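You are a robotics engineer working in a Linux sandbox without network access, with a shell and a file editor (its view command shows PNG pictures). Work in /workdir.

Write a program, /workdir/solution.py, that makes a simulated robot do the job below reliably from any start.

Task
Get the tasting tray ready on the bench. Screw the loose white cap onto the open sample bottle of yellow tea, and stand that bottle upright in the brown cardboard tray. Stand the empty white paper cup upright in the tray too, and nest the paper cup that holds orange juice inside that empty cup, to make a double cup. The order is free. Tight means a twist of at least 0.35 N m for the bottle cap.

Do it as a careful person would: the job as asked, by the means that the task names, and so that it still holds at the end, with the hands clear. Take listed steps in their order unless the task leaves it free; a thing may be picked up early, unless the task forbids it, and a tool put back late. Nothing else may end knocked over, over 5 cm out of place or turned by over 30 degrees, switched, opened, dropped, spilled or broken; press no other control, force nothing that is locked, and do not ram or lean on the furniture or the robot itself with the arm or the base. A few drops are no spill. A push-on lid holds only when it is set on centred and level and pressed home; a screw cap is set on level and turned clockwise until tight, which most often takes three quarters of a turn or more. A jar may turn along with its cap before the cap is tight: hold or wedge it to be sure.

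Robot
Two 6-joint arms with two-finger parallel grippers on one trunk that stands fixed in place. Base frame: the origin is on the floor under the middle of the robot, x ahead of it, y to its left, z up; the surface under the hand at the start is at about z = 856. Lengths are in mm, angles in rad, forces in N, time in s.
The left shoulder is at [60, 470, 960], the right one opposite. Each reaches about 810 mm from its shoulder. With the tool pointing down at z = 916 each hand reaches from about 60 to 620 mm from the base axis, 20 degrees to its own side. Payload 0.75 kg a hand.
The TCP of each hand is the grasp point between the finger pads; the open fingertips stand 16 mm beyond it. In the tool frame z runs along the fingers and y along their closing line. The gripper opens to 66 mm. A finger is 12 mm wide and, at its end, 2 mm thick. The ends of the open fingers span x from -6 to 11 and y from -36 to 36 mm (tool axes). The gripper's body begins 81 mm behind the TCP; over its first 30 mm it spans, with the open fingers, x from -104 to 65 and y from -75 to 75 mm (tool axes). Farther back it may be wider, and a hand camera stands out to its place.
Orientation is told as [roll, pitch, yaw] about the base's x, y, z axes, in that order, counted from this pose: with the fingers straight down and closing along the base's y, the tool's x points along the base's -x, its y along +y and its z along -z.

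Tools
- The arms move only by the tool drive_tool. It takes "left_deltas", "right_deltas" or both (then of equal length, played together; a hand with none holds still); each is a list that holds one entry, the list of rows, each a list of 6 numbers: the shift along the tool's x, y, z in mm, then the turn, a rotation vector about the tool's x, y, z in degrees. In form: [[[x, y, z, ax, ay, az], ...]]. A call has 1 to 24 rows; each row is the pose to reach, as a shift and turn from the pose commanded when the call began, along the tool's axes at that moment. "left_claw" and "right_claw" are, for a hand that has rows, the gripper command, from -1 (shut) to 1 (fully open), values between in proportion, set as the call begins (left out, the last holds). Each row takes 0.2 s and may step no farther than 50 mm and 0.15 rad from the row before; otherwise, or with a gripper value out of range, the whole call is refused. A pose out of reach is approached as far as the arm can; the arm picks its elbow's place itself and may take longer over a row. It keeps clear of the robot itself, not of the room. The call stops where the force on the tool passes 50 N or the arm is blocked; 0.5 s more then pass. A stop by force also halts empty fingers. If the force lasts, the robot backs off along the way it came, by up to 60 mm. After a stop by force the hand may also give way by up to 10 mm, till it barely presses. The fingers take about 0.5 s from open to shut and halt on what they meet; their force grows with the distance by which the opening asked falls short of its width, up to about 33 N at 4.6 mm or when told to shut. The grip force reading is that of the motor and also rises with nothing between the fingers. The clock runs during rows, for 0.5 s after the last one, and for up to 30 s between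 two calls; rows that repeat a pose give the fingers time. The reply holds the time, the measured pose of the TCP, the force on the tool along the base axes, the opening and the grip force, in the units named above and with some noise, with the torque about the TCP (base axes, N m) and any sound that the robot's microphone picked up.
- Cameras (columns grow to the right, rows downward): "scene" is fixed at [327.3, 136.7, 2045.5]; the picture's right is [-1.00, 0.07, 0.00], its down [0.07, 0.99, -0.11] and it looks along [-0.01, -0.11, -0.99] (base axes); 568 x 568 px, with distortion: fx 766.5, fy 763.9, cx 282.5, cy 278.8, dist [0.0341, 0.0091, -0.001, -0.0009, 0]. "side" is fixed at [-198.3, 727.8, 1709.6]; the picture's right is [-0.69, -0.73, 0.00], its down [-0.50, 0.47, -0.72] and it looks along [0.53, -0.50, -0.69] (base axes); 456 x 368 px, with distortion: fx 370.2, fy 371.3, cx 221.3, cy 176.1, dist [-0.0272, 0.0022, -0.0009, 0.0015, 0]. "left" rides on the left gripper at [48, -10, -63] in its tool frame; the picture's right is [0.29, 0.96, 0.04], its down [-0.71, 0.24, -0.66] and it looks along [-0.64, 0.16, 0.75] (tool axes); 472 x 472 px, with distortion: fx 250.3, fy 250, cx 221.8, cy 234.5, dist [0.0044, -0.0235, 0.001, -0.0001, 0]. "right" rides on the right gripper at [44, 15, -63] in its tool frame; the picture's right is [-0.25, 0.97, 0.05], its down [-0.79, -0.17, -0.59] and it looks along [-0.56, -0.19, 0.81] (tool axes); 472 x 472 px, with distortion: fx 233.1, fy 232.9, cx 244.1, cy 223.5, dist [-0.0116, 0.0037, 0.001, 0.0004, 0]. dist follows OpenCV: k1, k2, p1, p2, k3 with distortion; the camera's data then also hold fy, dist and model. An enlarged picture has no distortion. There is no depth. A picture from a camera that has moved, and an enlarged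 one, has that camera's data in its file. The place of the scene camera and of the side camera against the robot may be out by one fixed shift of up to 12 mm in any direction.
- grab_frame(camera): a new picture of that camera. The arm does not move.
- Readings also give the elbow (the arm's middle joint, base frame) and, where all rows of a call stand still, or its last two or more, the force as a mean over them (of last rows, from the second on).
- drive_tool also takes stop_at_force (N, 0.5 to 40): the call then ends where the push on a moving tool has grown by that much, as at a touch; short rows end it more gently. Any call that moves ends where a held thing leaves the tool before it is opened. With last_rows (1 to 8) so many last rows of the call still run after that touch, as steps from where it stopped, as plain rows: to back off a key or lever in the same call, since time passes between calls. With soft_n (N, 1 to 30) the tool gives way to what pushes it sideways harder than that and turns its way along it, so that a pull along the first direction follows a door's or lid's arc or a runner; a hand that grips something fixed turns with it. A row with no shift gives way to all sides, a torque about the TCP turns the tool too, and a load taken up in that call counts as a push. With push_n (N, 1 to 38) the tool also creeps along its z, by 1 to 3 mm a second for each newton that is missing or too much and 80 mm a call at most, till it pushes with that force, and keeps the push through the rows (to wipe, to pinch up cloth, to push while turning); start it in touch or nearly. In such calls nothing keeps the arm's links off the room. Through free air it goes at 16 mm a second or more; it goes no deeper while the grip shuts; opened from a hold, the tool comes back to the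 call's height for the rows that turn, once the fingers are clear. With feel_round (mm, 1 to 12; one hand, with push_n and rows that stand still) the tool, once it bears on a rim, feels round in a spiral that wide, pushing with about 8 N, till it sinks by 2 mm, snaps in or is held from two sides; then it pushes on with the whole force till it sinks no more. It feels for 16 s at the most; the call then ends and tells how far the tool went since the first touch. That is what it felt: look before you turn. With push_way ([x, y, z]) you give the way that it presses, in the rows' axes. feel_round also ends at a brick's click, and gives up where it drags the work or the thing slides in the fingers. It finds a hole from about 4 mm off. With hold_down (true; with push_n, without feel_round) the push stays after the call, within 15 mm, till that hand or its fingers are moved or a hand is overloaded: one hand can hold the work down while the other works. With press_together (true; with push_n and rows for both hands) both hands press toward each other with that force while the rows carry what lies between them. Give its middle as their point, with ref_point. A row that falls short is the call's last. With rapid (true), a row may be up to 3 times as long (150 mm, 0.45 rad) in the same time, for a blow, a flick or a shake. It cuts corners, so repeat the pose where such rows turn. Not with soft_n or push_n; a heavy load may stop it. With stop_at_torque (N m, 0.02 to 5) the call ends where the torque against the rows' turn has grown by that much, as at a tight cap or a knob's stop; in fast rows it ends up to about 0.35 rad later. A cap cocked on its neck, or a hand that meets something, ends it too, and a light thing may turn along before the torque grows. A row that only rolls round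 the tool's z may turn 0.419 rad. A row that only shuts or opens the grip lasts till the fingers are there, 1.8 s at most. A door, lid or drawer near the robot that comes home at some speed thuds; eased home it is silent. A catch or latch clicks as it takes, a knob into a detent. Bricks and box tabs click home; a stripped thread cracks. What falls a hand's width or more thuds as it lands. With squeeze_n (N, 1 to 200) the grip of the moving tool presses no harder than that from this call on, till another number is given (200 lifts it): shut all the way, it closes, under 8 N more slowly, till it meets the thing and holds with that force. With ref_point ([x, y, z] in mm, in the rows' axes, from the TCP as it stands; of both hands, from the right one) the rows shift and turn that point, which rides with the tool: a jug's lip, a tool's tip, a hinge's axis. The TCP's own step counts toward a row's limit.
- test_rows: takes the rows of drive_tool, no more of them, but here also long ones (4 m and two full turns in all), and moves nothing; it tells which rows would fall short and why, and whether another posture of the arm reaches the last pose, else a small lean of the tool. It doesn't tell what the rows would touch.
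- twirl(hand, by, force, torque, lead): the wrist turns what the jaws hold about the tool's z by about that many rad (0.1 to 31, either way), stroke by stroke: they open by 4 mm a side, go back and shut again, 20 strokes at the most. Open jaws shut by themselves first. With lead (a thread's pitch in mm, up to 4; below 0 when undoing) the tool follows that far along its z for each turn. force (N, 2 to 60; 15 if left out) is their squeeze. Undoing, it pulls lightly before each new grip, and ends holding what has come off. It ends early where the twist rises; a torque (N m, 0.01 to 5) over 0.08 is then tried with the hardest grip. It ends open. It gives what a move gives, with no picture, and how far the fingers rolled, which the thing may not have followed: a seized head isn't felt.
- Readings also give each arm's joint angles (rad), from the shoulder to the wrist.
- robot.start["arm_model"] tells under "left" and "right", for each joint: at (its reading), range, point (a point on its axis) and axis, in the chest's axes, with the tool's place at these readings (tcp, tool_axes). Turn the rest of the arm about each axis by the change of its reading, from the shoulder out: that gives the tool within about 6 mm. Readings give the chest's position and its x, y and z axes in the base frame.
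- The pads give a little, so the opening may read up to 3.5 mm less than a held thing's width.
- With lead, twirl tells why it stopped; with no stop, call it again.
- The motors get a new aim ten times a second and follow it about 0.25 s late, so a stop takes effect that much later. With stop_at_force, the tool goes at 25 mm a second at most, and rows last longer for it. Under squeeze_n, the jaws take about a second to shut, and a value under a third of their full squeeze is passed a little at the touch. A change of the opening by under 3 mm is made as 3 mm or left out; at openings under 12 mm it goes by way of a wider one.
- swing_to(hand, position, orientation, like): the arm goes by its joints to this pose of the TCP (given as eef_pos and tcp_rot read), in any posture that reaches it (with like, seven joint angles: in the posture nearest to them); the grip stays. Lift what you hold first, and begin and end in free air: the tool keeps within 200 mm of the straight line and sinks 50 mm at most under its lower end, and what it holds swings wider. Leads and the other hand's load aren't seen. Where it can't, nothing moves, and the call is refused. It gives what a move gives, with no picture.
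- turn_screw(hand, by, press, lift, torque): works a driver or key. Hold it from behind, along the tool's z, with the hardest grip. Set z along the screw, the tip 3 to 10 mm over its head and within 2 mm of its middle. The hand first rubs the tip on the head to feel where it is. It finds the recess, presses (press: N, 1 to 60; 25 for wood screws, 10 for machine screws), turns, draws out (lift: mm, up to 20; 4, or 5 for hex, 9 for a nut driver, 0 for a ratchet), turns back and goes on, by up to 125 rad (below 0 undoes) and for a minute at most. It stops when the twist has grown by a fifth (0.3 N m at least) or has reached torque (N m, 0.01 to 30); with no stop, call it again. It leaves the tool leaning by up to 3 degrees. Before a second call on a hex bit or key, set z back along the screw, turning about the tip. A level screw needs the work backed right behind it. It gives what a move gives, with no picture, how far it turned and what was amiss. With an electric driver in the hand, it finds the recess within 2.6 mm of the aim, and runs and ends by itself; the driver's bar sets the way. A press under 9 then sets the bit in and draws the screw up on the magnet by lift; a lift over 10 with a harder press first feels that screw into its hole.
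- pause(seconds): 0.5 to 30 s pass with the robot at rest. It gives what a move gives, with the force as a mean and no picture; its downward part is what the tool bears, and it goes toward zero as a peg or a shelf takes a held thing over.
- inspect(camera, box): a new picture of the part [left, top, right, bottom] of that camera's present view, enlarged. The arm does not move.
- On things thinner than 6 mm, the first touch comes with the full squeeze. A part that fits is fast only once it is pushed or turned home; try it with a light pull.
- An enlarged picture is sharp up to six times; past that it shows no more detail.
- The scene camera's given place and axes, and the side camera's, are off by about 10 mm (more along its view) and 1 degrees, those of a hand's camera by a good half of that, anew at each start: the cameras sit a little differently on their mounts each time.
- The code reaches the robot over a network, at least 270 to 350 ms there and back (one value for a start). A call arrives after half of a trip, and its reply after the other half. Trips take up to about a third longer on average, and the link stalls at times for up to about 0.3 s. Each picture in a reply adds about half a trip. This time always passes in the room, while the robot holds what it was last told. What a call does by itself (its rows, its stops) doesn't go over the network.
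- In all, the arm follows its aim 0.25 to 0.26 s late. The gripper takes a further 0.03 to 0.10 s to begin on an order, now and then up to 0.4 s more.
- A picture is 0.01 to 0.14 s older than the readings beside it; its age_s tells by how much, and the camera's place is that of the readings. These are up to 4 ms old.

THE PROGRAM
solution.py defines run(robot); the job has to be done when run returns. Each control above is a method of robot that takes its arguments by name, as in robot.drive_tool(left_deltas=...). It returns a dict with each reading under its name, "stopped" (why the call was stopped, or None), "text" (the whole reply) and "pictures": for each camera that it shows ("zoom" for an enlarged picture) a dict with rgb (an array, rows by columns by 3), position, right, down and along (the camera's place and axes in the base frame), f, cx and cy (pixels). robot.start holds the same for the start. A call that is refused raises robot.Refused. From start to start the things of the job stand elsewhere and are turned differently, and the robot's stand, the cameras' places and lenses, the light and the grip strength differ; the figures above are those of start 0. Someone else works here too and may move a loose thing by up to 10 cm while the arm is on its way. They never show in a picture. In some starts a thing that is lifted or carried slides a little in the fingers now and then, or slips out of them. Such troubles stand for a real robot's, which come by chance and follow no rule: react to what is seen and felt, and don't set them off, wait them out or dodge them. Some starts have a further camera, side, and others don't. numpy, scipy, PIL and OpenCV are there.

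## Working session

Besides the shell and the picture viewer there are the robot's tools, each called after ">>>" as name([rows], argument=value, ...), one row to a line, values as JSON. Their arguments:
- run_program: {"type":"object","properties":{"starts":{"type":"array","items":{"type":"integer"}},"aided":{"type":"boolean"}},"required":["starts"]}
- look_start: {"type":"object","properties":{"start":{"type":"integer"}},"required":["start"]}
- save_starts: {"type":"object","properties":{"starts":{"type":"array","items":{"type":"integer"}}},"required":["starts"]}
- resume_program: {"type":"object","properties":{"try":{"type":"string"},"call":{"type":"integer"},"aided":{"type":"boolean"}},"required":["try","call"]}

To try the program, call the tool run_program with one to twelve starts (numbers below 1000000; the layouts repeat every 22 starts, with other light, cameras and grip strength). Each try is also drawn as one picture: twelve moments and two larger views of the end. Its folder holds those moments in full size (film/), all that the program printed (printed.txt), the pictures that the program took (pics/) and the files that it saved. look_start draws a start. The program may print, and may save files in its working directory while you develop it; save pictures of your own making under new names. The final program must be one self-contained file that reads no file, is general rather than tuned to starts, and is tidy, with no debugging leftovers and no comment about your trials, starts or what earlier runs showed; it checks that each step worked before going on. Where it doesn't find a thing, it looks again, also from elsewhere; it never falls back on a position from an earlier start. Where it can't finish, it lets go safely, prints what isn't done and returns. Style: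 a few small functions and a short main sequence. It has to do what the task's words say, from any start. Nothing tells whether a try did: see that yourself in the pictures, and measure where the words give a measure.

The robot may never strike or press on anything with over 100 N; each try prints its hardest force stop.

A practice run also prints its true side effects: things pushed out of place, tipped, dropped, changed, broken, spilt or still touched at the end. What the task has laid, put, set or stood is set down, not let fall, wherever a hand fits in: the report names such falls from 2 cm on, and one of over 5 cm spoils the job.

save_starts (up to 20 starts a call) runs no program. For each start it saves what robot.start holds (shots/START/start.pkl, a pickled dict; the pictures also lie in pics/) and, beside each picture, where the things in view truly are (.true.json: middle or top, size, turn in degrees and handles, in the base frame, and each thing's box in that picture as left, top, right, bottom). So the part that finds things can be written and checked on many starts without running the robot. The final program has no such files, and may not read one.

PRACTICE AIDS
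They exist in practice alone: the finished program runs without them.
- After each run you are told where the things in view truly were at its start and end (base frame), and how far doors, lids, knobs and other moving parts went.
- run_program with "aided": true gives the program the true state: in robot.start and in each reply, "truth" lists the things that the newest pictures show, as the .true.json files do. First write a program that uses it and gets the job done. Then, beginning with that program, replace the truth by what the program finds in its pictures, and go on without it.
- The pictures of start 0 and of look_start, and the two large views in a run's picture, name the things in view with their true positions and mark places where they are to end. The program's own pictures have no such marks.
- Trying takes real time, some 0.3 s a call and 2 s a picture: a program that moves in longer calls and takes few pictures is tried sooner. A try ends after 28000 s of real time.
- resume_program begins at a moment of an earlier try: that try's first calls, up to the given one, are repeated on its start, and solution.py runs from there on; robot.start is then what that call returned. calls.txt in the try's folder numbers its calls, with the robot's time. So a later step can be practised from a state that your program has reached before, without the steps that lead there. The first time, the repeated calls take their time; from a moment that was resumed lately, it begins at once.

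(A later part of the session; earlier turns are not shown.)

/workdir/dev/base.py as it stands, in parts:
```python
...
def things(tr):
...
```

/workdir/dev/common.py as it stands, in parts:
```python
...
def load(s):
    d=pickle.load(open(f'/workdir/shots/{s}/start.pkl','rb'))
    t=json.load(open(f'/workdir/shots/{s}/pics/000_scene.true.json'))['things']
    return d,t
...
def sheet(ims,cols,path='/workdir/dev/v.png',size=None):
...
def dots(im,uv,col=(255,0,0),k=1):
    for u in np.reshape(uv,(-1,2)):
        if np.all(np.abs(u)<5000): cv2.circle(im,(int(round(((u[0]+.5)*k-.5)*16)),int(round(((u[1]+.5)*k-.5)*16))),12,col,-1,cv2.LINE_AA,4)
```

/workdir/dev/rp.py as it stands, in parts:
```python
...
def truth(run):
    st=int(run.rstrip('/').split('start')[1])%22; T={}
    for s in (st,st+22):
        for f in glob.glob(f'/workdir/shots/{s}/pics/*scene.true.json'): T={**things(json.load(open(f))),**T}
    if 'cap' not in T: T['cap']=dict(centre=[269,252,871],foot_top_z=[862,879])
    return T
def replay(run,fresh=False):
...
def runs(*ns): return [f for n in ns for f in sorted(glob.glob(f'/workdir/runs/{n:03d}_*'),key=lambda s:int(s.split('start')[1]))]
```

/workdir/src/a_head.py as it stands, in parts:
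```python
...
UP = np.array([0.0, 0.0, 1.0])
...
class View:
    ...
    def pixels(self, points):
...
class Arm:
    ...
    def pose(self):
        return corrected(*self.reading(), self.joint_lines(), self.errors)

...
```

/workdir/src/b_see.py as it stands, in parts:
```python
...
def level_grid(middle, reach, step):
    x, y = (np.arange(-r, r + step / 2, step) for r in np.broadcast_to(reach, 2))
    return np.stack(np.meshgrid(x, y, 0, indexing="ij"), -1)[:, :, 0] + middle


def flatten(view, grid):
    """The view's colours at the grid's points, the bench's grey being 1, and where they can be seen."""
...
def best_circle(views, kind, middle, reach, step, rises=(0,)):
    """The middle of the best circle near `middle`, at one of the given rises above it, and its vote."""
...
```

View /workdir/start0/pics/000_scene.png

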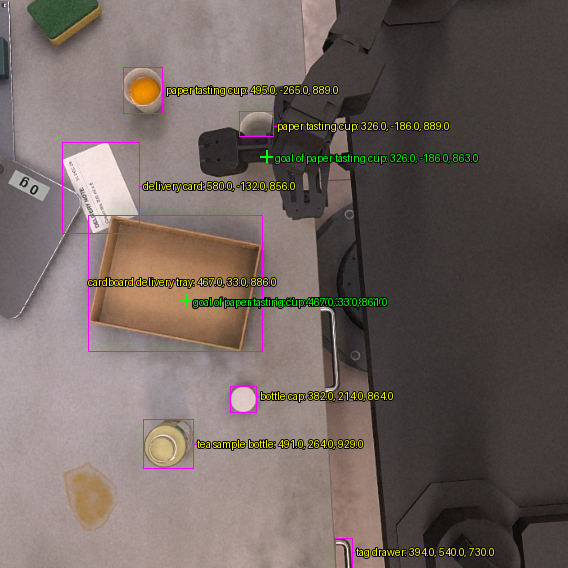

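View /workdir/start0/pics/000_side.png

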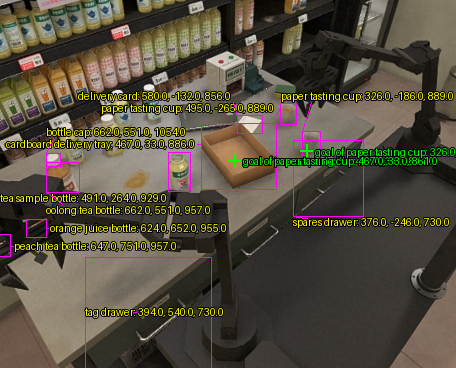

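```bash
cd /workdir && cat shots/0/pics/000_scene.true.json | head -c 3500; echo; cat dev/base.py; cat dev/cal1.py; ls runs/006_start0 runs/006_start0/*/ | head -60
```

```text
{"time_s": 0.0, "things": [{"name": "tea sample bottle", "centre": [491.0, 264.0, 929.0], "size": [58.0, 56.0, 146.0], "yaw": -98.0, "tilt": 0, "foot_top_z": [856.0, 1003.0], "box": [143, 419, 193, 468]}, {"name": "delivery tray", "top": [467.0, 33.0, 861.0], "size": [222.0, 156.0], "yaw": -15.0}, {"name": "paper tasting cup", "centre": [326.0, -186.0, 889.0], "size": [59.0, 58.0, 66.0], "yaw": 69.0, "tilt": 0, "foot_top_z": [856.0, 923.0], "box": [239, 111, 273, 136]}, {"name": "paper tasting cup", "centre": [495.0, -265.0, 889.0], "size": [59.0, 58.0, 66.0], "yaw": 23.0, "tilt": 0, "foot_top_z": [856.0, 923.0], "box": [123, 67, 162, 113]}, {"name": "bottle cap", "centre": [624.0, 652.0, 1049.0], "size": [40.0, 39.0, 16.0], "yaw": -101.0, "tilt": 0, "foot_top_z": [1040.0, 1057.0]}, {"name": "cardboard delivery tray", "centre": [467.0, 33.0, 886.0], "size": [228.0, 162.0, 60.0], "yaw": -15.0, "tilt": 0, "foot_top_z": [856.0, 916.0], "box": [88, 215, 262, 351]}, {"name": "bottle cap", "centre": [647.0, 751.0, 1054.0], "size": [34.0, 33.0, 16.0], "yaw": -76.0, "tilt": 0, "foot_top_z": [1045.0, 1062.0]}, {"name": "orange juice bottle", "centre": [624.0, 652.0, 955.0], "size": [60.0, 60.0, 198.0], "yaw": -101.0, "tilt": 0, "foot_top_z": [856.0, 1054.0]}, {"name": "peach tea bottle", "centre": [647.0, 751.0, 957.0], "size": [63.0, 61.0, 202.0], "yaw": -76.0, "tilt": 0, "foot_top_z": [856.0, 1059.0]}, {"name": "bottle cap", "centre": [662.0, 551.0, 1054.0], "size": [34.0, 33.0, 16.0], "yaw": -91.0, "tilt": 0, "foot_top_z": [1045.0, 1062.0]}, {"name": "delivery card", "centre": [580.0, -132.0, 856.0], "size":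 [127.0, 76.0, 0.0], "yaw": -71.0, "tilt": 0, "foot_top_z": [856.0, 857.0], "box": [62, 142, 139, 233]}, {"name": "bottle cap", "centre": [382.0, 214.0, 864.0], "size": [40.0, 39.0, 16.0], "yaw": -98.0, "tilt": 0, "foot_top_z": [856.0, 873.0], "box": [230, 386, 256, 412]}, {"name": "oolong tea bottle", "centre": [662.0, 551.0, 957.0], "size": [63.0, 61.0, 202.0], "yaw": -91.0, "tilt": 0, "foot_top_z": [856.0, 1059.0]}, {"name": "tag drawer", "centre": [394.0, 540.0, 730.0], "handles": [[233.0, 544.0, 726.0]], "moves": "slides", "axis": [-1.0, 0.02, 0.0], "now": 0.0, "shut_open": [0.0, 330.0], "box": [335, 538, 352, 569]}, {"name": "spares drawer", "centre": [376.0, -246.0, 730.0], "handles": [[215.0, -243.0, 726.0]], "moves": "slides", "axis": [-1.0, 0.02, 0.0], "now": 0.0, "shut_open": [0.0, 330.0]}]}
import pickle, time, os
import numpy as np, cv2
from scipy.spatial.transform import Rotation as Rot
DOWN = np.diag([-1., 1., -1.])
SH = {'left': np.array([60., 470, 960]), 'right': np.array([60., -470, 960])}
LOG = []
class Bot:
    def __init__(s, robot):
        s.r = robot; s.now = robot.start; LOG.append(('start', {}, robot.start)); s.truth = {}
    def call(s, name, **kw):
        t = time.time()
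        rep = getattr(s.r, name)(**kw)
        LOG.append((name, kw, rep))
        if 'left_eef_pos' in rep: s.now = rep
        if rep.get('stopped'): print('  stopped:', rep['stopped'])
        return rep
    def pose(s, h):
        return np.array(s.now[h + '_eef_pos']), Rot.from_euler('xyz', s.now[h + '_tcp_rot']).as_matrix() @ DOWN
    def rows(s, h, p, R, step=35., turn=0.12):
        p0, R0 = s.pose(h)
        d = R0.T @ (np.array(p) - p0); v = Rot.from_matrix(R0.T @ R).as_rotvec()
        n = int(min(24, max(1, np.ceil(np.linalg.norm(d) / step), np.ceil(np.linalg.norm(v) / turn))))
        return [[*(d * k / n), *np.degrees(v * k / n)] for k in range(1, n + 1)]
    def move(s, h, p, R, step=35., claw=None, quiet=False, **kw):
        kw[h + '_deltas'] = [np.array(s.rows(h, p, R, step)).tolist()]
        if claw is not None: kw[h + '_claw'] = claw
        rep = s.call('drive_tool', **kw)
        p1, R1 = s.pose(h)
        if not quiet: print(len(LOG) - 1, h, 't', rep['time'], 'to', np.round(p), 'err', np.round(p1 - p, 1), np.round(np.degrees(Rot.from_matrix(R1 @ R.T).as_rotvec()), 1), 'F', rep[h + '_force'], 'w', rep[h + '_grip_width'], rep[h + '_grip_force'])
        return rep
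    def pic(s, c):
        return s.call('grab_frame', camera=c)
def facing(h, p, tilt=0., yaw=None):
    if yaw is None: yaw = np.arctan2(p[1] - SH[h][1], p[0] - SH[h][0])
    return Rot.from_euler('xyz', [0, -tilt, yaw]).as_matrix() @ DOWN
def project(c, P):
    q = (np.asarray(P, float) - c['position']) @ np.array([c['right'], c['down'], c['along']]).T
    x, y = q[..., 0] / q[..., 2], q[..., 1] / q[..., 2]
    k1, k2, p1, p2, k3 = c.get('dist', np.zeros(5)); r = x * x + y * y; g = 1 + r * (k1 + r * (k2 + r * k3))
    return np.stack([c['cx'] + c['f'] * (x * g + 2 * p1 * x * y + p2 * (r + 2 * x * x)), c['cy'] + c.get('fy', c['f']) * (y * g + p1 * (r + 2 * y * y) + 2 * p2 * x * y)], -1)
def things(tr):
    tr = tr['things'] if isinstance(tr, dict) else tr
    o = {}
    for x in tr:
        n = x['name']
        if n == 'tea sample bottle': o['bottle'] = x
        elif n == 'cardboard delivery tray': o['tray'] = x
        elif n == 'paper tasting cup': o['cup2' if 'cup1' in o else 'cup1'] = x
        elif n == 'bottle cap' and x['size'][0] > 37 and x['centre'][0] < 580 and x['centre'][1] < 420: o['cap'] = x
    return o
def run(robot):
    b = Bot(robot)
    try: main(b)
    finally: pickle.dump(LOG, open('log.pkl', 'wb'))
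import sys,time; sys.path.insert(0,'/workdir/dev')
from common import *
from sfm import views,axes,rays
from fitmodel import fk,J
from scipy.optimize import least_squares
import scipy.sparse as sp
from scipy.sparse.csgraph import connected_components
from itertools import combinations
def unit(v): return v/np.linalg.norm(v,axis=-1,keepdims=True)
def prep(V,S,thr=0.02):
    sift=cv2.SIFT_create(2500,contrastThreshold=thr,enable_precise_upscale=True)
    for v in V:
        g=cv2.cvtColor(v['c']['rgb'],cv2.COLOR_RGB2GRAY)
        kp,de=sift.detectAndCompute(g,None)
        v['uv']=np.array([k.pt for k in kp]); v['d']=rays(v['c'],v['uv']); v['de']=np.sqrt(de/de.sum(1,keepdims=True))
        _,_,A,P=fk(S['arm_model'][v['h']],v['q'][J][None]); v['A'],v['P']=A[0],P[0]; v['Rn']=axes(v['c']); v['Pn']=v['c']['position']
def poses(V,x):
    y=x.reshape(2,12)[[int(v['h']=='right') for v in V]]
    A=np.array([v['A'] for v in V]);P=np.array([v['P'] for v in V]); R=np.array([v['Rn'] for v in V]); p=np.array([v['Pn'] for v in V]); t=np.array([v['p'] for v in V])
    p=p+np.einsum('nij,nj->ni',R,y[:,6:9]); R=R@Rot.from_rotvec(y[:,9:],degrees=True).as_matrix(); Rt=np.array([v['R'] for v in V])
    for k in range(5,-1,-1):
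        r=Rot.from_rotvec(A[:,k]*y[:,k,None],degrees=True); p=r.apply(p-P[:,k])+P[:,k]; t=r.apply(t-P[:,k])+P[:,k]; R=r.as_matrix()@R; Rt=r.as_matrix()@Rt
    return p,R,t,Rt
SIG=np.tile([1,.5,.5,1.5,1.5,1.2,5,5,5,.35,.35,.35],2)
def cal(V):
    off=np.cumsum([0]+[len(v['d']) for v in V]); E=[]
    for i,j in combinations(range(len(V)),2):
        S=V[i]['de']@V[j]['de'].T; a=S.argmax(1); s2=np.partition(S,-2,axis=1)[:,-2:]
        ii=np.where((S.argmax(0)[a]==np.arange(len(a)))&((1-s2[:,1])<0.6*(1-s2[:,0]))&(np.linalg.norm(V[i]['uv']-V[j]['uv'][a],axis=1)>4))[0]
        E.append(np.c_[ii+off[i],a[ii]+off[j]])
    E=np.vstack(E); cam=np.repeat(np.arange(len(V)),np.diff(off)); D=np.vstack([v['d'] for v in V])
    def lines(x,k):
        p,R,_,_=poses(V,x*SIG); return p[cam[k]],np.einsum('...ij,...j->...i',R[cam[k]],D[k])
    def epi(x):
        p,d=lines(x,E); n=np.cross(unit(p[:,1]-p[:,0])[:,None],d)
        return (n[:,0]*d[:,1]).sum(1)/np.sqrt((n**2).sum((1,2)))
    def soft(r,s): return np.sign(r)*np.sqrt(np.log1p((r/s)**2))
    x=np.zeros(24)
    for s in(0.04,0.01,0.002):
        E=E[np.abs(epi(x))<5*s]
        x=least_squares(lambda x:np.r_[soft(epi(x),s),x],x,max_nfev=8).x
    x1=x; E=E[np.abs(epi(x))<0.004]; N=off[-1]
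    _,lab=connected_components(sp.coo_matrix((np.ones(len(E)),E.T),(N,N)),directed=False)
    k=np.where(np.bincount(lab)[lab]>=3)[0]
    def tri(x):
        p,d=lines(x,k); A=np.eye(3)-d[:,:,None]*d[:,None,:]
        X=np.linalg.solve((G@A.reshape(-1,9)).reshape(-1,3,3)+1e-9*np.eye(3),(G@np.einsum('nij,nj->ni',A,p))[...,None])[...,0]
        return unit(X[pt]-p)-d
    for s in(0.02,0.008,0.004):
        _,pt=np.unique(lab[k],return_inverse=True); G=sp.csr_matrix((np.ones(len(k)),(pt,np.arange(len(k)))))
        k=k[np.linalg.norm(tri(x),axis=1)<s]; k=k[np.bincount(lab[k])[lab[k]]>=3]
        _,pt=np.unique(lab[k],return_inverse=True); G=sp.csr_matrix((np.ones(len(k)),(pt,np.arange(len(k)))))
        r=least_squares(lambda x:np.r_[soft(tri(x).ravel(),0.0015),x],x,max_nfev=8); x=r.x
    return x1*SIG,x*SIG,len(E),len(k)
if __name__=='__main__':
  np.set_printoptions(suppress=True,precision=2,linewidth=200)
  for f in sys.argv[1:]:
    L=pickle.load(open(f+'/log.pkl','rb')); V=views(L); prep(V,L[0][2])
    x1,xf,a,b=cal(V); print(f,a,b,'\n',xf.reshape(2,12)); pickle.dump(xf,open(f+'/cal.pkl','wb'))
    def rep(x):
        p,R,t,Rt=poses(V,x); p0,R0,t0,Rt0=poses(V,xf); e=t-t0
        return 'tcp %.1f %.1f rot %.2f mount %s'%(np.linalg.norm(e,axis=1).mean(),np.linalg.norm(e-e.mean(0),axis=1).mean(),np.degrees(Rot.from_matrix(Rt@Rt0.transpose(0,2,1)).magnitude().mean()),np.linalg.norm((x-xf).reshape(2,12)[:,6:9],axis=1))
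    for o in range(3):
        t=time.time(); x1,x2,a,b=cal(V[o::3]); print(a,b,rep(x1),'|',rep(x2),'%.1f'%(time.time()-t))
runs/006_start0:
calls.txt
err.npy
film
film.png
log.pkl
pics
printed.txt
solution.py
trace.txt

runs/006_start0/film/:
00_0s.png
01_8s.png
02_13s.png
03_13s.png
04_20s.png
05_27s.png
06_32s.png
07_40s.png
08_45s.png
09_45s.png
10_46s.png
11_46s.png

runs/006_start0/pics/:
000_left.json
000_left.png
000_right.json
000_right.png
000_scene.json
000_scene.png
000_side.json
000_side.png
002_left.json
002_left.png
003_right.json
003_right.png
006_left.json
006_left.png
007_right.json
007_right.png
009_left.json
009_left.png
011_right.json
011_right.png
013_left.json
013_left.png
014_right.json
014_right.png
017_left.json
017_left.png
018_right.json
018_right.png
020_left.json
020_left.png
021_right.json
021_right.png
024_left.json
024_left.png
```

```bash
cd /workdir && cat > dev/t4.py <<'E'
import sys; sys.path.insert(0,'dev')
from rp import *
L,arms,V=replay(runs(6)[int(sys.argv[1])])
sheet([v.rgb for v in V[0::2]]+[V[0].rgb*0]+[v.rgb for v in V[1::2]],6,size=300)
E
python dev/t4.py 3
```

```text
(no output)
```

View /workdir/dev/v.png

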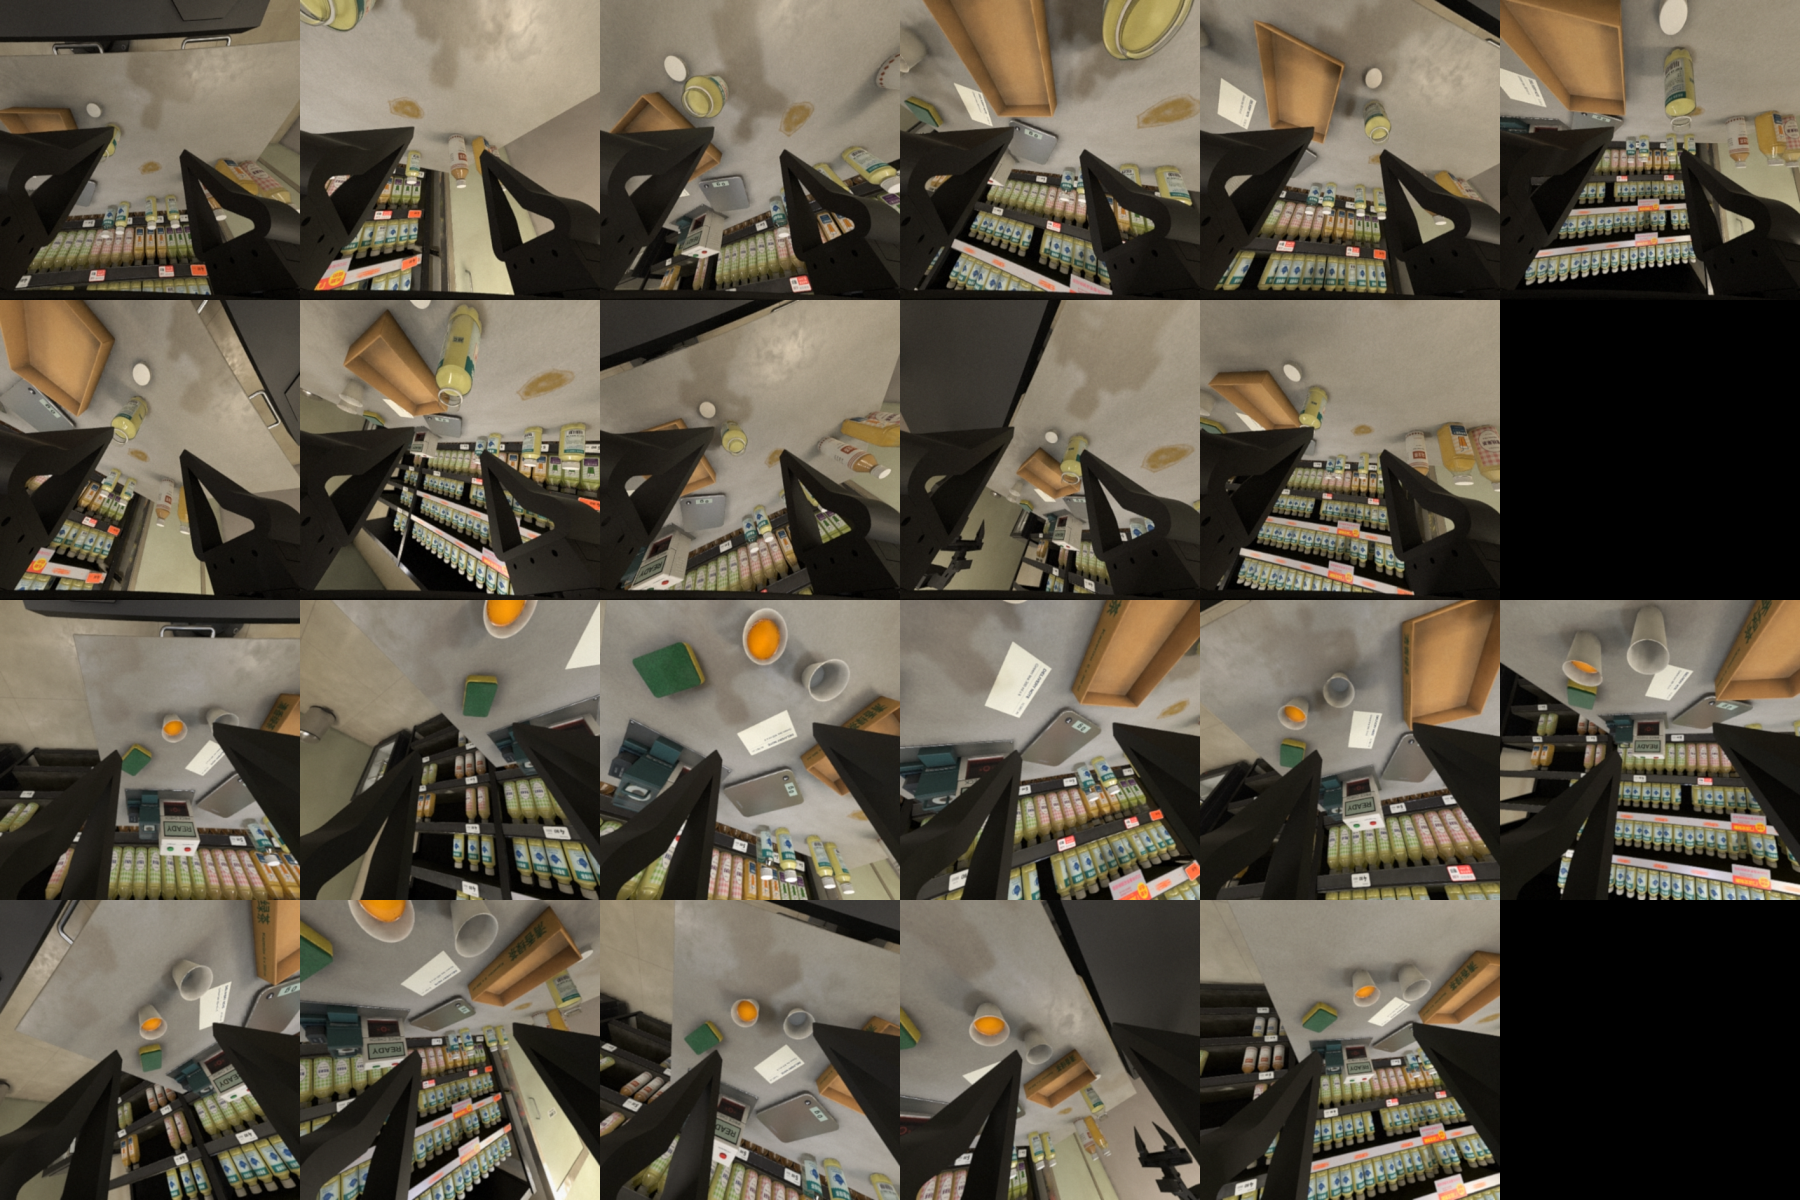

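```bash
cd /workdir && cat > dev/t5.py <<'E'
import sys; sys.path.insert(0,'dev')
from rp import *
def alltruth(s):
    T={};D={}
    for f in glob.glob(f'/workdir/shots/{s}/pics/*.true.json'):
        t=json.load(open(f))['things']; T={**things(t),**T}
        for x in t: D[x['name']]=x
    return T,D
if __name__=='__main__':
  ims=[]
  for s in range(24):
    T,D=alltruth(s); im=np.full((560,900,3),255,np.uint8)
    P=lambda p:(int(450-p[1]),int(700-p[0]))
    cv2.circle(im,P((60,470)),530,(0,0,255),2); cv2.circle(im,P((60,-470)),760,(255,0,0),2); cv2.circle(im,P((60,-470)),640,(255,150,150),2); cv2.circle(im,P((60,470)),640,(150,150,255),2)
    for n,x in D.items():
        if 'size' in x and 'centre' in x and n not in('paper tasting cup','bottle cap'):
            b=cv2.boxPoints((x['centre'][:2],x['size'][:2],x['yaw'])); cv2.polylines(im,[np.array([P(p) for p in b])],True,(150,90,20) if 'tray' in n else (150,150,150),3)
        if 'handles' in x and 'drawer' in n:
            h=np.array(x['handles'][0]); a=np.array(x['axis']); e=h-25*a; d=np.cross(a,[0,0,1]); cv2.line(im,P(e-2000*d),P(e+2000*d),(0,0,0),2)
    for n,c,r in(('bottle',(170,170,0),29),('cap',(0,160,0),20),('cup1',(100,100,100),29),('cup2',(255,140,0),29)):
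        if n in T: cv2.circle(im,P(T[n]['centre']),r,c,-1)
    cv2.putText(im,str(s),(10,50),0,1.5,(0,0,0),3); cv2.rectangle(im,(0,0),(899,559),(0,0,0),2); ims.append(cv2.resize(im,None,fx=.5,fy=.5,interpolation=cv2.INTER_AREA))
    d=lambda n,sh:np.hypot(T[n]['centre'][0]-60,T[n]['centre'][1]-sh) if n in T else 0
    print(s,'bottle L %.0f R %.0f cap L %.0f  cups R %.0f %.0f tray L %.0f R %.0f'%(d('bottle',470),d('bottle',-470),d('cap',470),d('cup1',-470),d('cup2',-470),d('tray',470),d('tray',-470)), 'cap-bottle %.0f'%np.linalg.norm(np.subtract(T['cap']['centre'],T['bottle']['centre'])[:2]) if 'cap' in T else '')
  cv2.imwrite('dev/v.png',np.vstack([np.hstack(ims[k:k+4]) for k in range(0,24,4)])[:,:,::-1])
E
python dev/t5.py
```

```text
0 bottle L 478 R 851 cap L 411  cups R 389 481 tray L 597 R 647 cap-bottle 120
1 bottle L 490 R 816 cap L 337  cups R 409 505 tray L 575 R 650 cap-bottle 162
2 bottle L 435 R 814 cap L 486  cups R 369 531 tray L 644 R 594 cap-bottle 194
3 bottle L 512 R 830 cap L 374  cups R 504 544 tray L 579 R 650 cap-bottle 180
4 bottle L 444 R 850 cap L 368  cups R 336 506 tray L 553 R 653 cap-bottle 161
5 bottle L 421 R 767 cap L 391  cups R 425 374 tray L 570 R 617 cap-bottle 79
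6 bottle L 510 R 754 cap L 489  cups R 288 376 tray L 640 R 560 cap-bottle 159
7 bottle L 419 R 790 cap L 489  cups R 363 467 tray L 663 R 600 cap-bottle 90
8 bottle L 517 R 817 cap L 400  cups R 365 432 tray L 650 R 563 cap-bottle 189
9 bottle L 427 R 798 cap L 485  cups R 465 364 tray L 672 R 601 cap-bottle 179
10 bottle L 503 R 823 cap L 0  cups R 452 381 tray L 603 R 595 
11 bottle L 448 R 804 cap L 439  cups R 405 330 tray L 608 R 584 cap-bottle 152
12 bottle L 374 R 864 cap L 386  cups R 361 490 tray L 578 R 609 cap-bottle 125
13 bottle L 437 R 865 cap L 368  cups R 475 527 tray L 533 R 711 cap-bottle 121
14 bottle L 566 R 618 cap L 503  cups R 333 431 tray L 679 R 523 cap-bottle 104
15 bottle L 458 R 815 cap L 409  cups R 380 508 tray L 638 R 607 cap-bottle 129
16 bottle L 477 R 831 cap L 408  cups R 498 417 tray L 630 R 692 cap-bottle 91
17 bottle L 406 R 865 cap L 342  cups R 477 464 tray L 603 R 632 cap-bottle 108
18 bottle L 423 R 801 cap L 448  cups R 356 423 tray L 648 R 539 cap-bottle 191
19 bottle L 530 R 776 cap L 562  cups R 423 287 tray L 708 R 521 cap-bottle 161
20 bottle L 433 R 818 cap L 373  cups R 399 499 tray L 624 R 606 cap-bottle 151
21 bottle L 504 R 906 cap L 327  cups R 412 544 tray L 548 R 685 cap-bottle 197
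22 bottle L 478 R 851 cap L 411  cups R 389 481 tray L 597 R 647 cap-bottle 120
23 bottle L 490 R 816 cap L 0  cups R 409 505 tray L 575 R 650 
```

View /workdir/dev/v.png

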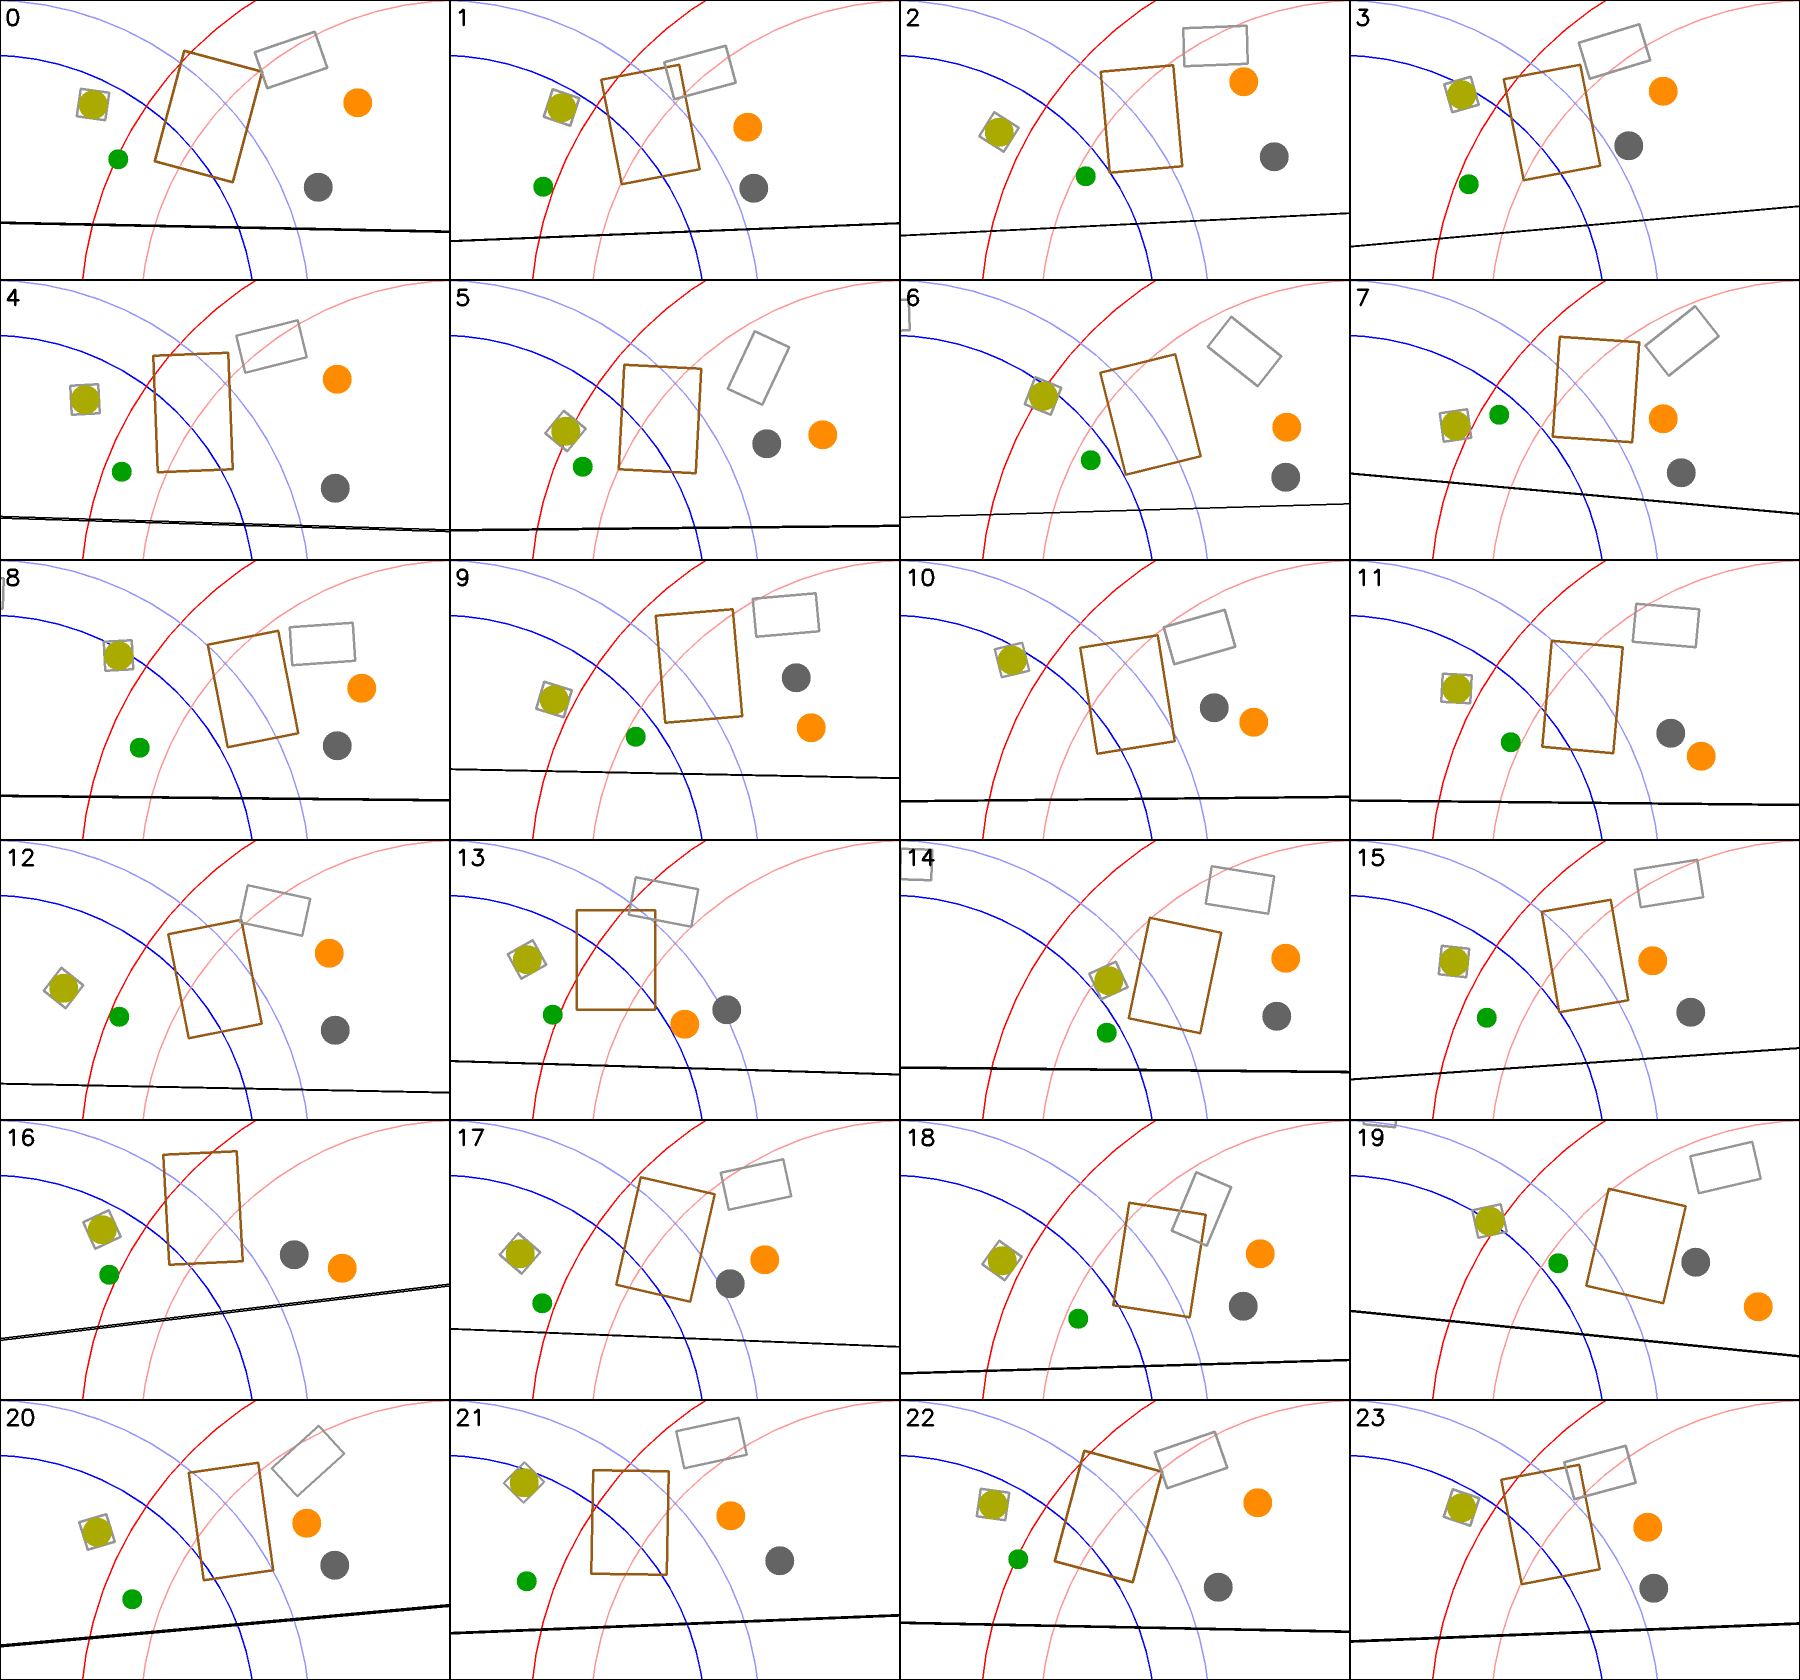

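```bash
cd /workdir && cat > dev/t6.py <<'E'
import sys; sys.path.insert(0,'dev')
from rp import *
from t5 import alltruth
def brown(c):
    r,g,b=np.moveaxis(c,-1,0); return (r-b>0.25*r)&(r-g>0.12*r)
ims=[]
for f in runs(6):
    L,arms,V=replay(f); T,_=alltruth(int(f.split('start')[1])); z=T['tray']['foot_top_z'][0]; t=time.time()
    p,s=best_circle(V,CAP,np.r_[truth(f)['cap']['centre'][:2],z+16],12,1,np.arange(-10,11,2)); zb=p[2]-16.3
    g=level_grid(np.r_[WORK_MIDDLE,zb],(300,400),2); yes=0;n=0
    for v in V:
        (c1,s1),(c2,s2)=flatten(v,g+2*UP),flatten(v,g+52*UP)
        yes=yes+brown(c1)*brown(c2)*s1*s2; n=n+s1*s2
    m=yes/(n+1); ims.append(np.uint8(m*255)[::-1,::-1])
    k=cv2.morphologyEx(np.uint8(m>.45),cv2.MORPH_OPEN,np.ones((9,9)))
    c=max(cv2.findContours(k,0,1)[0],key=cv2.contourArea)[:,0]
    mid,size,yaw=cv2.minAreaRect(np.float32(g[c[:,1],c[:,0],:2]))
    print(f[-7:],np.subtract(mid,T['tray']['centre'][:2]),'cap',p[:2]-truth(f)['cap']['centre'][:2],np.sort(size)[::-1]-T['tray']['size'][:2],'%.1f'%((yaw-T['tray']['yaw']+45)%90-45),T['tray']['size'])
sheet(ims,4,size=400)
E
python dev/t6.py
```

```text
_start0 [-3.8 -6.6] cap [-6.1  1.9] [ 3.3 14.3] -0.4 [228.0, 162.0, 60.0]
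_start1 [ 7.  -3.6] cap [ 2.9 -2.1] [ 8.4 11.2] 0.5 [213.0, 159.0, 59.0]
_start4 [ 7.  -1.7] cap [4.9 0.9] [3.9 3.7] 0.2 [233.0, 150.0, 58.0]
_start5 [0.3 1.6] cap [-0.1 -1.1] [ 0.4 -1.9] 1.2 [209.0, 154.0, 51.0]
_start6 [-1.   6.8] cap [-2.1  3. ] [4.3 6.6] 0.3 [211.0, 154.0, 58.0]
_start9 [0.7 0.8] cap [0.9 1. ] [-1.3  0.6] 0.2 [215.0, 154.0, 56.0]
start10 [ 5.  -1.1] cap [5.9 1.9] [0.4 3.7] -0.7 [215.0, 157.0, 56.0]
start11 [7.1 1.9] cap [ 6.9 -0.1] [-2.1 -2. ] 0.4 [213.0, 143.0, 52.0]
start13 [10. -2.] cap [ 4.9 -1.1] [5. 3.] 0.0 [199.0, 157.0, 59.0]
start14 [3.  2.6] cap [-0.1  1. ] [5.2 6.9] -0.5 [205.0, 146.0, 59.0]
start16 [-1.3 -6.7] cap [-1.1 -4.1] [0.3 0.5] -0.1 [220.0, 147.0, 57.0]
start19 [  6.3 -11.4] cap [ 5.9 -5. ] [ 7.1 16.6] 0.2 [199.0, 158.0, 59.0]
```

View /workdir/dev/v.png

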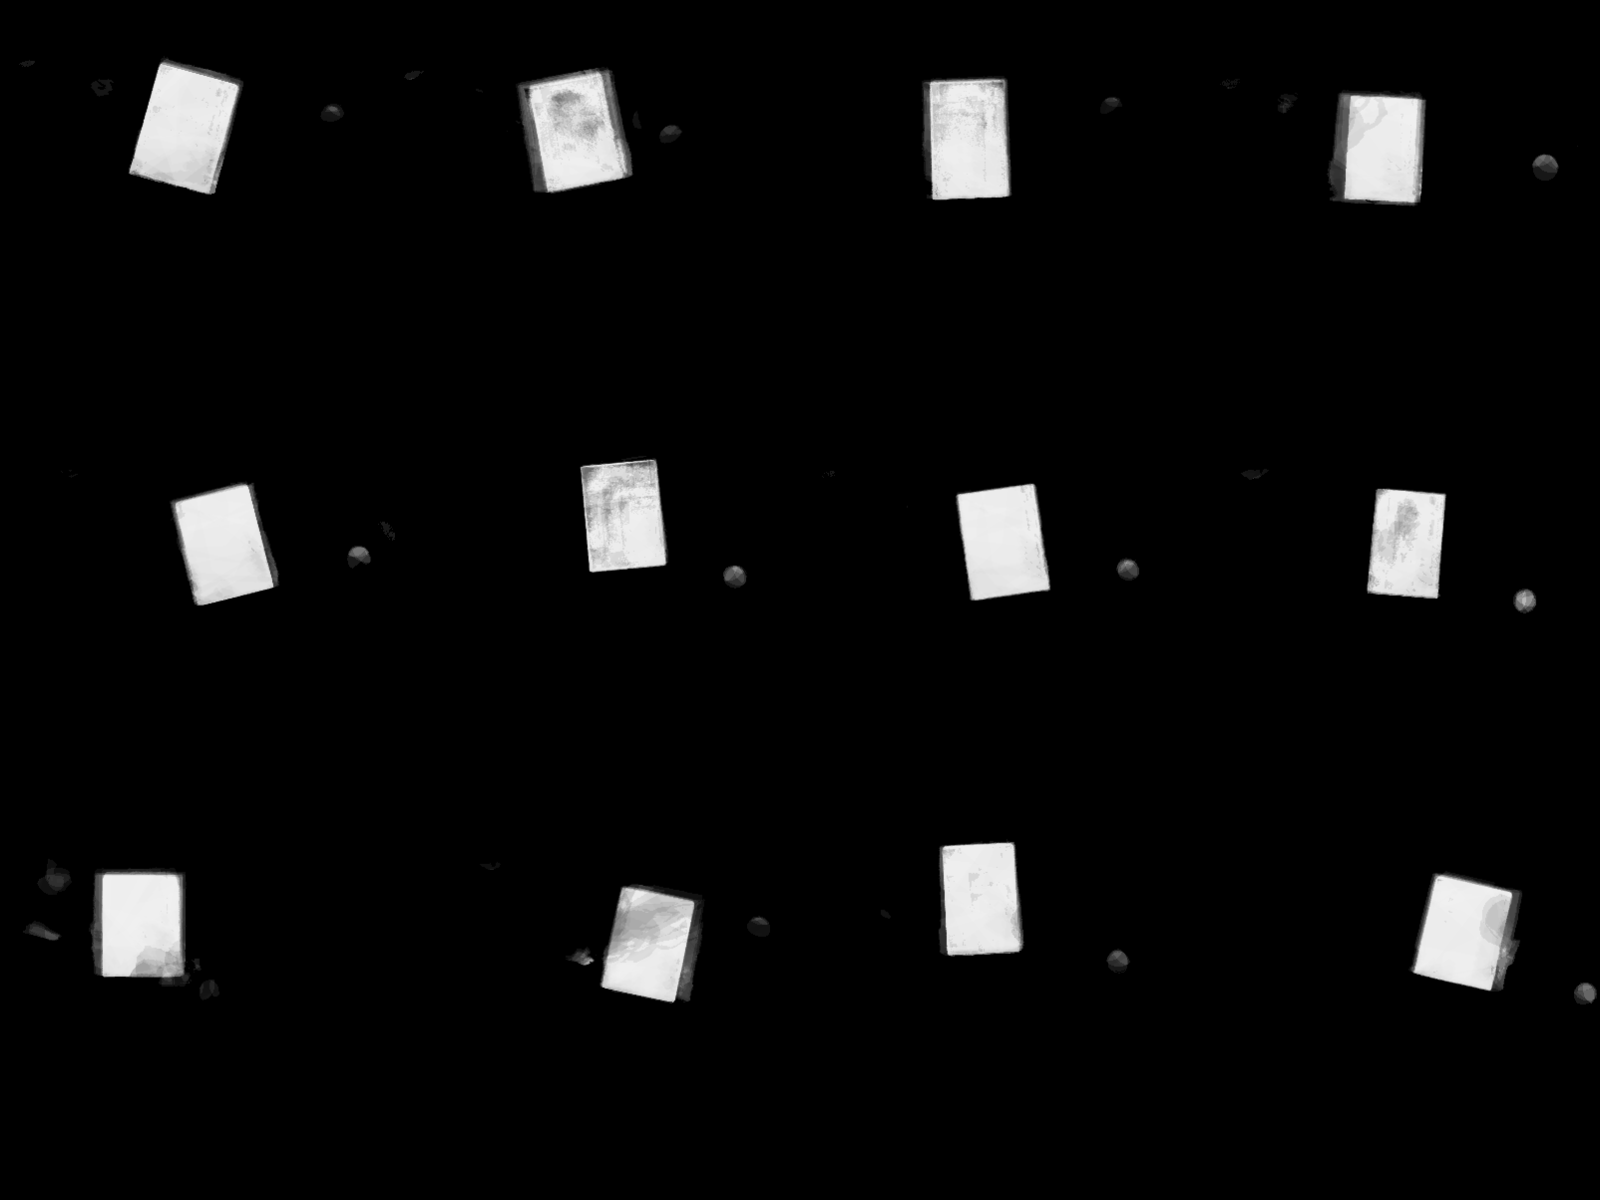

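```bash
cd /workdir && cat > dev/t7.py <<'E'
import sys; sys.path.insert(0,'dev')
from rp import *
ims=[]
for f in runs(6):
    L,arms,V=replay(f)
    for a in (0,1):
        vs=V[a::2]; im=np.percentile([v.rgb for v in vs],80,axis=0).astype(np.uint8); v=vs[-1]; arm=v.arm; arm.readings.update(v.rd); p,R=arm.pose()
        for s in(-1,1):
            P=np.array([[x,s*y,16] for x in(-6,11) for y in(33,36)]); uv=v.pixels(p+P@R.T); c=np.int32(uv.mean(0))-25
            k=cv2.resize(np.uint8(255*(im[c[1]:c[1]+50,c[0]:c[0]+50]/255)**.6),None,fx=4,fy=4,interpolation=cv2.INTER_CUBIC); dots(k,uv-c,k=4); ims.append(k)
        print(f[-7:],a,arm.errors)
sheet(ims,8,size=200)
E
python dev/t7.py
```

```text
_start0 0 [ 0.9  0.3 -0.1 -2.6  1.6 -1.5 -0.1  0.3  5.  -3.2  4.3  7.9 -0.2  0.6  0. ]
_start0 1 [ 0.4 -0.3  0.1 -0.7  0.6 -0.4  0.1 -0.3 -5.  -7.4  0.7  1.7  0.2 -0.  -0. ]
_start1 0 [ 1.2  0.6 -1.  -3.1  0.3  1.5  0.1 -1.9 -0.8  0.4 -0.7  0.5 -0.8 -0.1 -0. ]
_start1 1 [ 1.7  0.5 -0.7 -5.   0.   3.  -0.1  1.9  0.8  2.9 -0.9 -5.9  0.1  0.   0. ]
_start4 0 [-0.   0.1 -0.3  0.5 -1.   1.2 -0.3  1.4  0.6 12.2  0.3 -7.5 -0.2 -0.2 -0. ]
_start4 1 [-1.4 -0.6  0.4  3.6 -1.   1.5  0.3 -1.4 -0.6 -6.5 -2.1 -0.5 -0.1  0.2  0. ]
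_start5 0 [  0.7  -0.1  -0.2  -2.2   0.1  -1.   -0.1  -3.3  -8.3  -0.    2.4 -10.8  -0.    0.3   0. ]
_start5 1 [ 0.1  0.3  0.2 -0.4  1.7  0.6  0.1  3.3  8.3  5.7  0.3 -1.7 -0.5  0.2 -0. ]
_start6 0 [ 1.1 -0.  -0.5 -4.   1.  -1.3 -0.2 -1.4 -3.2 -3.2  1.  -0.5 -0.  -0.4  0. ]
_start6 1 [ 0.2 -0.1  0.   0.2  0.3 -1.3  0.2  1.4  3.2 -6.6  3.9  5.3  0.2 -0.1 -0. ]
_start9 0 [-0.4 -0.  -0.1  0.8  0.1 -0.8 -0.   0.6 -1.2 -3.5  0.3  4.8  0.   0.2  0. ]
_start9 1 [-0.6 -0.1  0.7  2.3 -1.3  3.   0.  -0.6  1.2 -2.1 -0.9  2.3 -0.4  0.2  0. ]
start10 0 [-0.3 -0.2  0.9  2.2 -3.  -1.5 -0.2  3.9  5.  -2.9 -1.   2.  -0.3 -0.4  0. ]
start10 1 [-1.  -0.5  0.2  2.6 -1.1  2.   0.2 -3.9 -5.  -4.4  0.7 -6.3  0.3  0.7  0. ]
start11 0 [-1.2 -0.1  0.2  2.7 -1.2  2.5  0.4  0.5  3.9 -2.4 -2.1 -1.  -0.3 -0.5 -0. ]
start11 1 [  0.3  -0.1  -0.7  -0.6  -2.1  -5.4  -0.4  -0.5  -3.9 -11.1   1.1   3.7   0.4   0.8  -0. ]
start13 0 [-1.6  0.  -0.5  4.3 -0.2  2.5  0.4  2.2  1.2  8.2 -5.8 -3.9 -0.2 -0.1 -0. ]
start13 1 [ 0.1 -0.2 -0.4  0.1 -1.4  1.9 -0.4 -2.2 -1.2 12.8  0.8 -5.7 -0.2 -0.2  0. ]
start14 0 [ 0.5  0.5 -0.  -2.1  0.4  1.  -0.3  2.   2.7 -6.8 -5.1  4.3 -0.  -0.  -0. ]
start14 1 [-0.8  0.2 -0.4  3.2 -0.1 -0.7  0.3 -2.  -2.7  0.9  3.1  2.7 -0.1  0.3 -0. ]
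start16 0 [ 0.4  0.3 -0.4  0.3 -0.4  0.4 -0.1 -1.1 -1.   5.9 -0.  -5.7  0.2  0.1 -0. ]
start16 1 [ 0.2  0.8 -0.7 -2.1  3.4 -0.   0.1  1.1  1.  -1.4  3.3  4.4 -0.2  0.1 -0. ]
start19 0 [-0.2  0.2  0.2  2.5 -2.5  3.1  0.4  2.4  3.9 -1.7  3.5 -5.3  0.4  0.6 -0. ]
start19 1 [  1.3   0.5  -0.7  -4.5  -0.9   3.4  -0.4  -2.4  -3.9   9.5   0.3 -14.6   0.    0.4   0. ]
```

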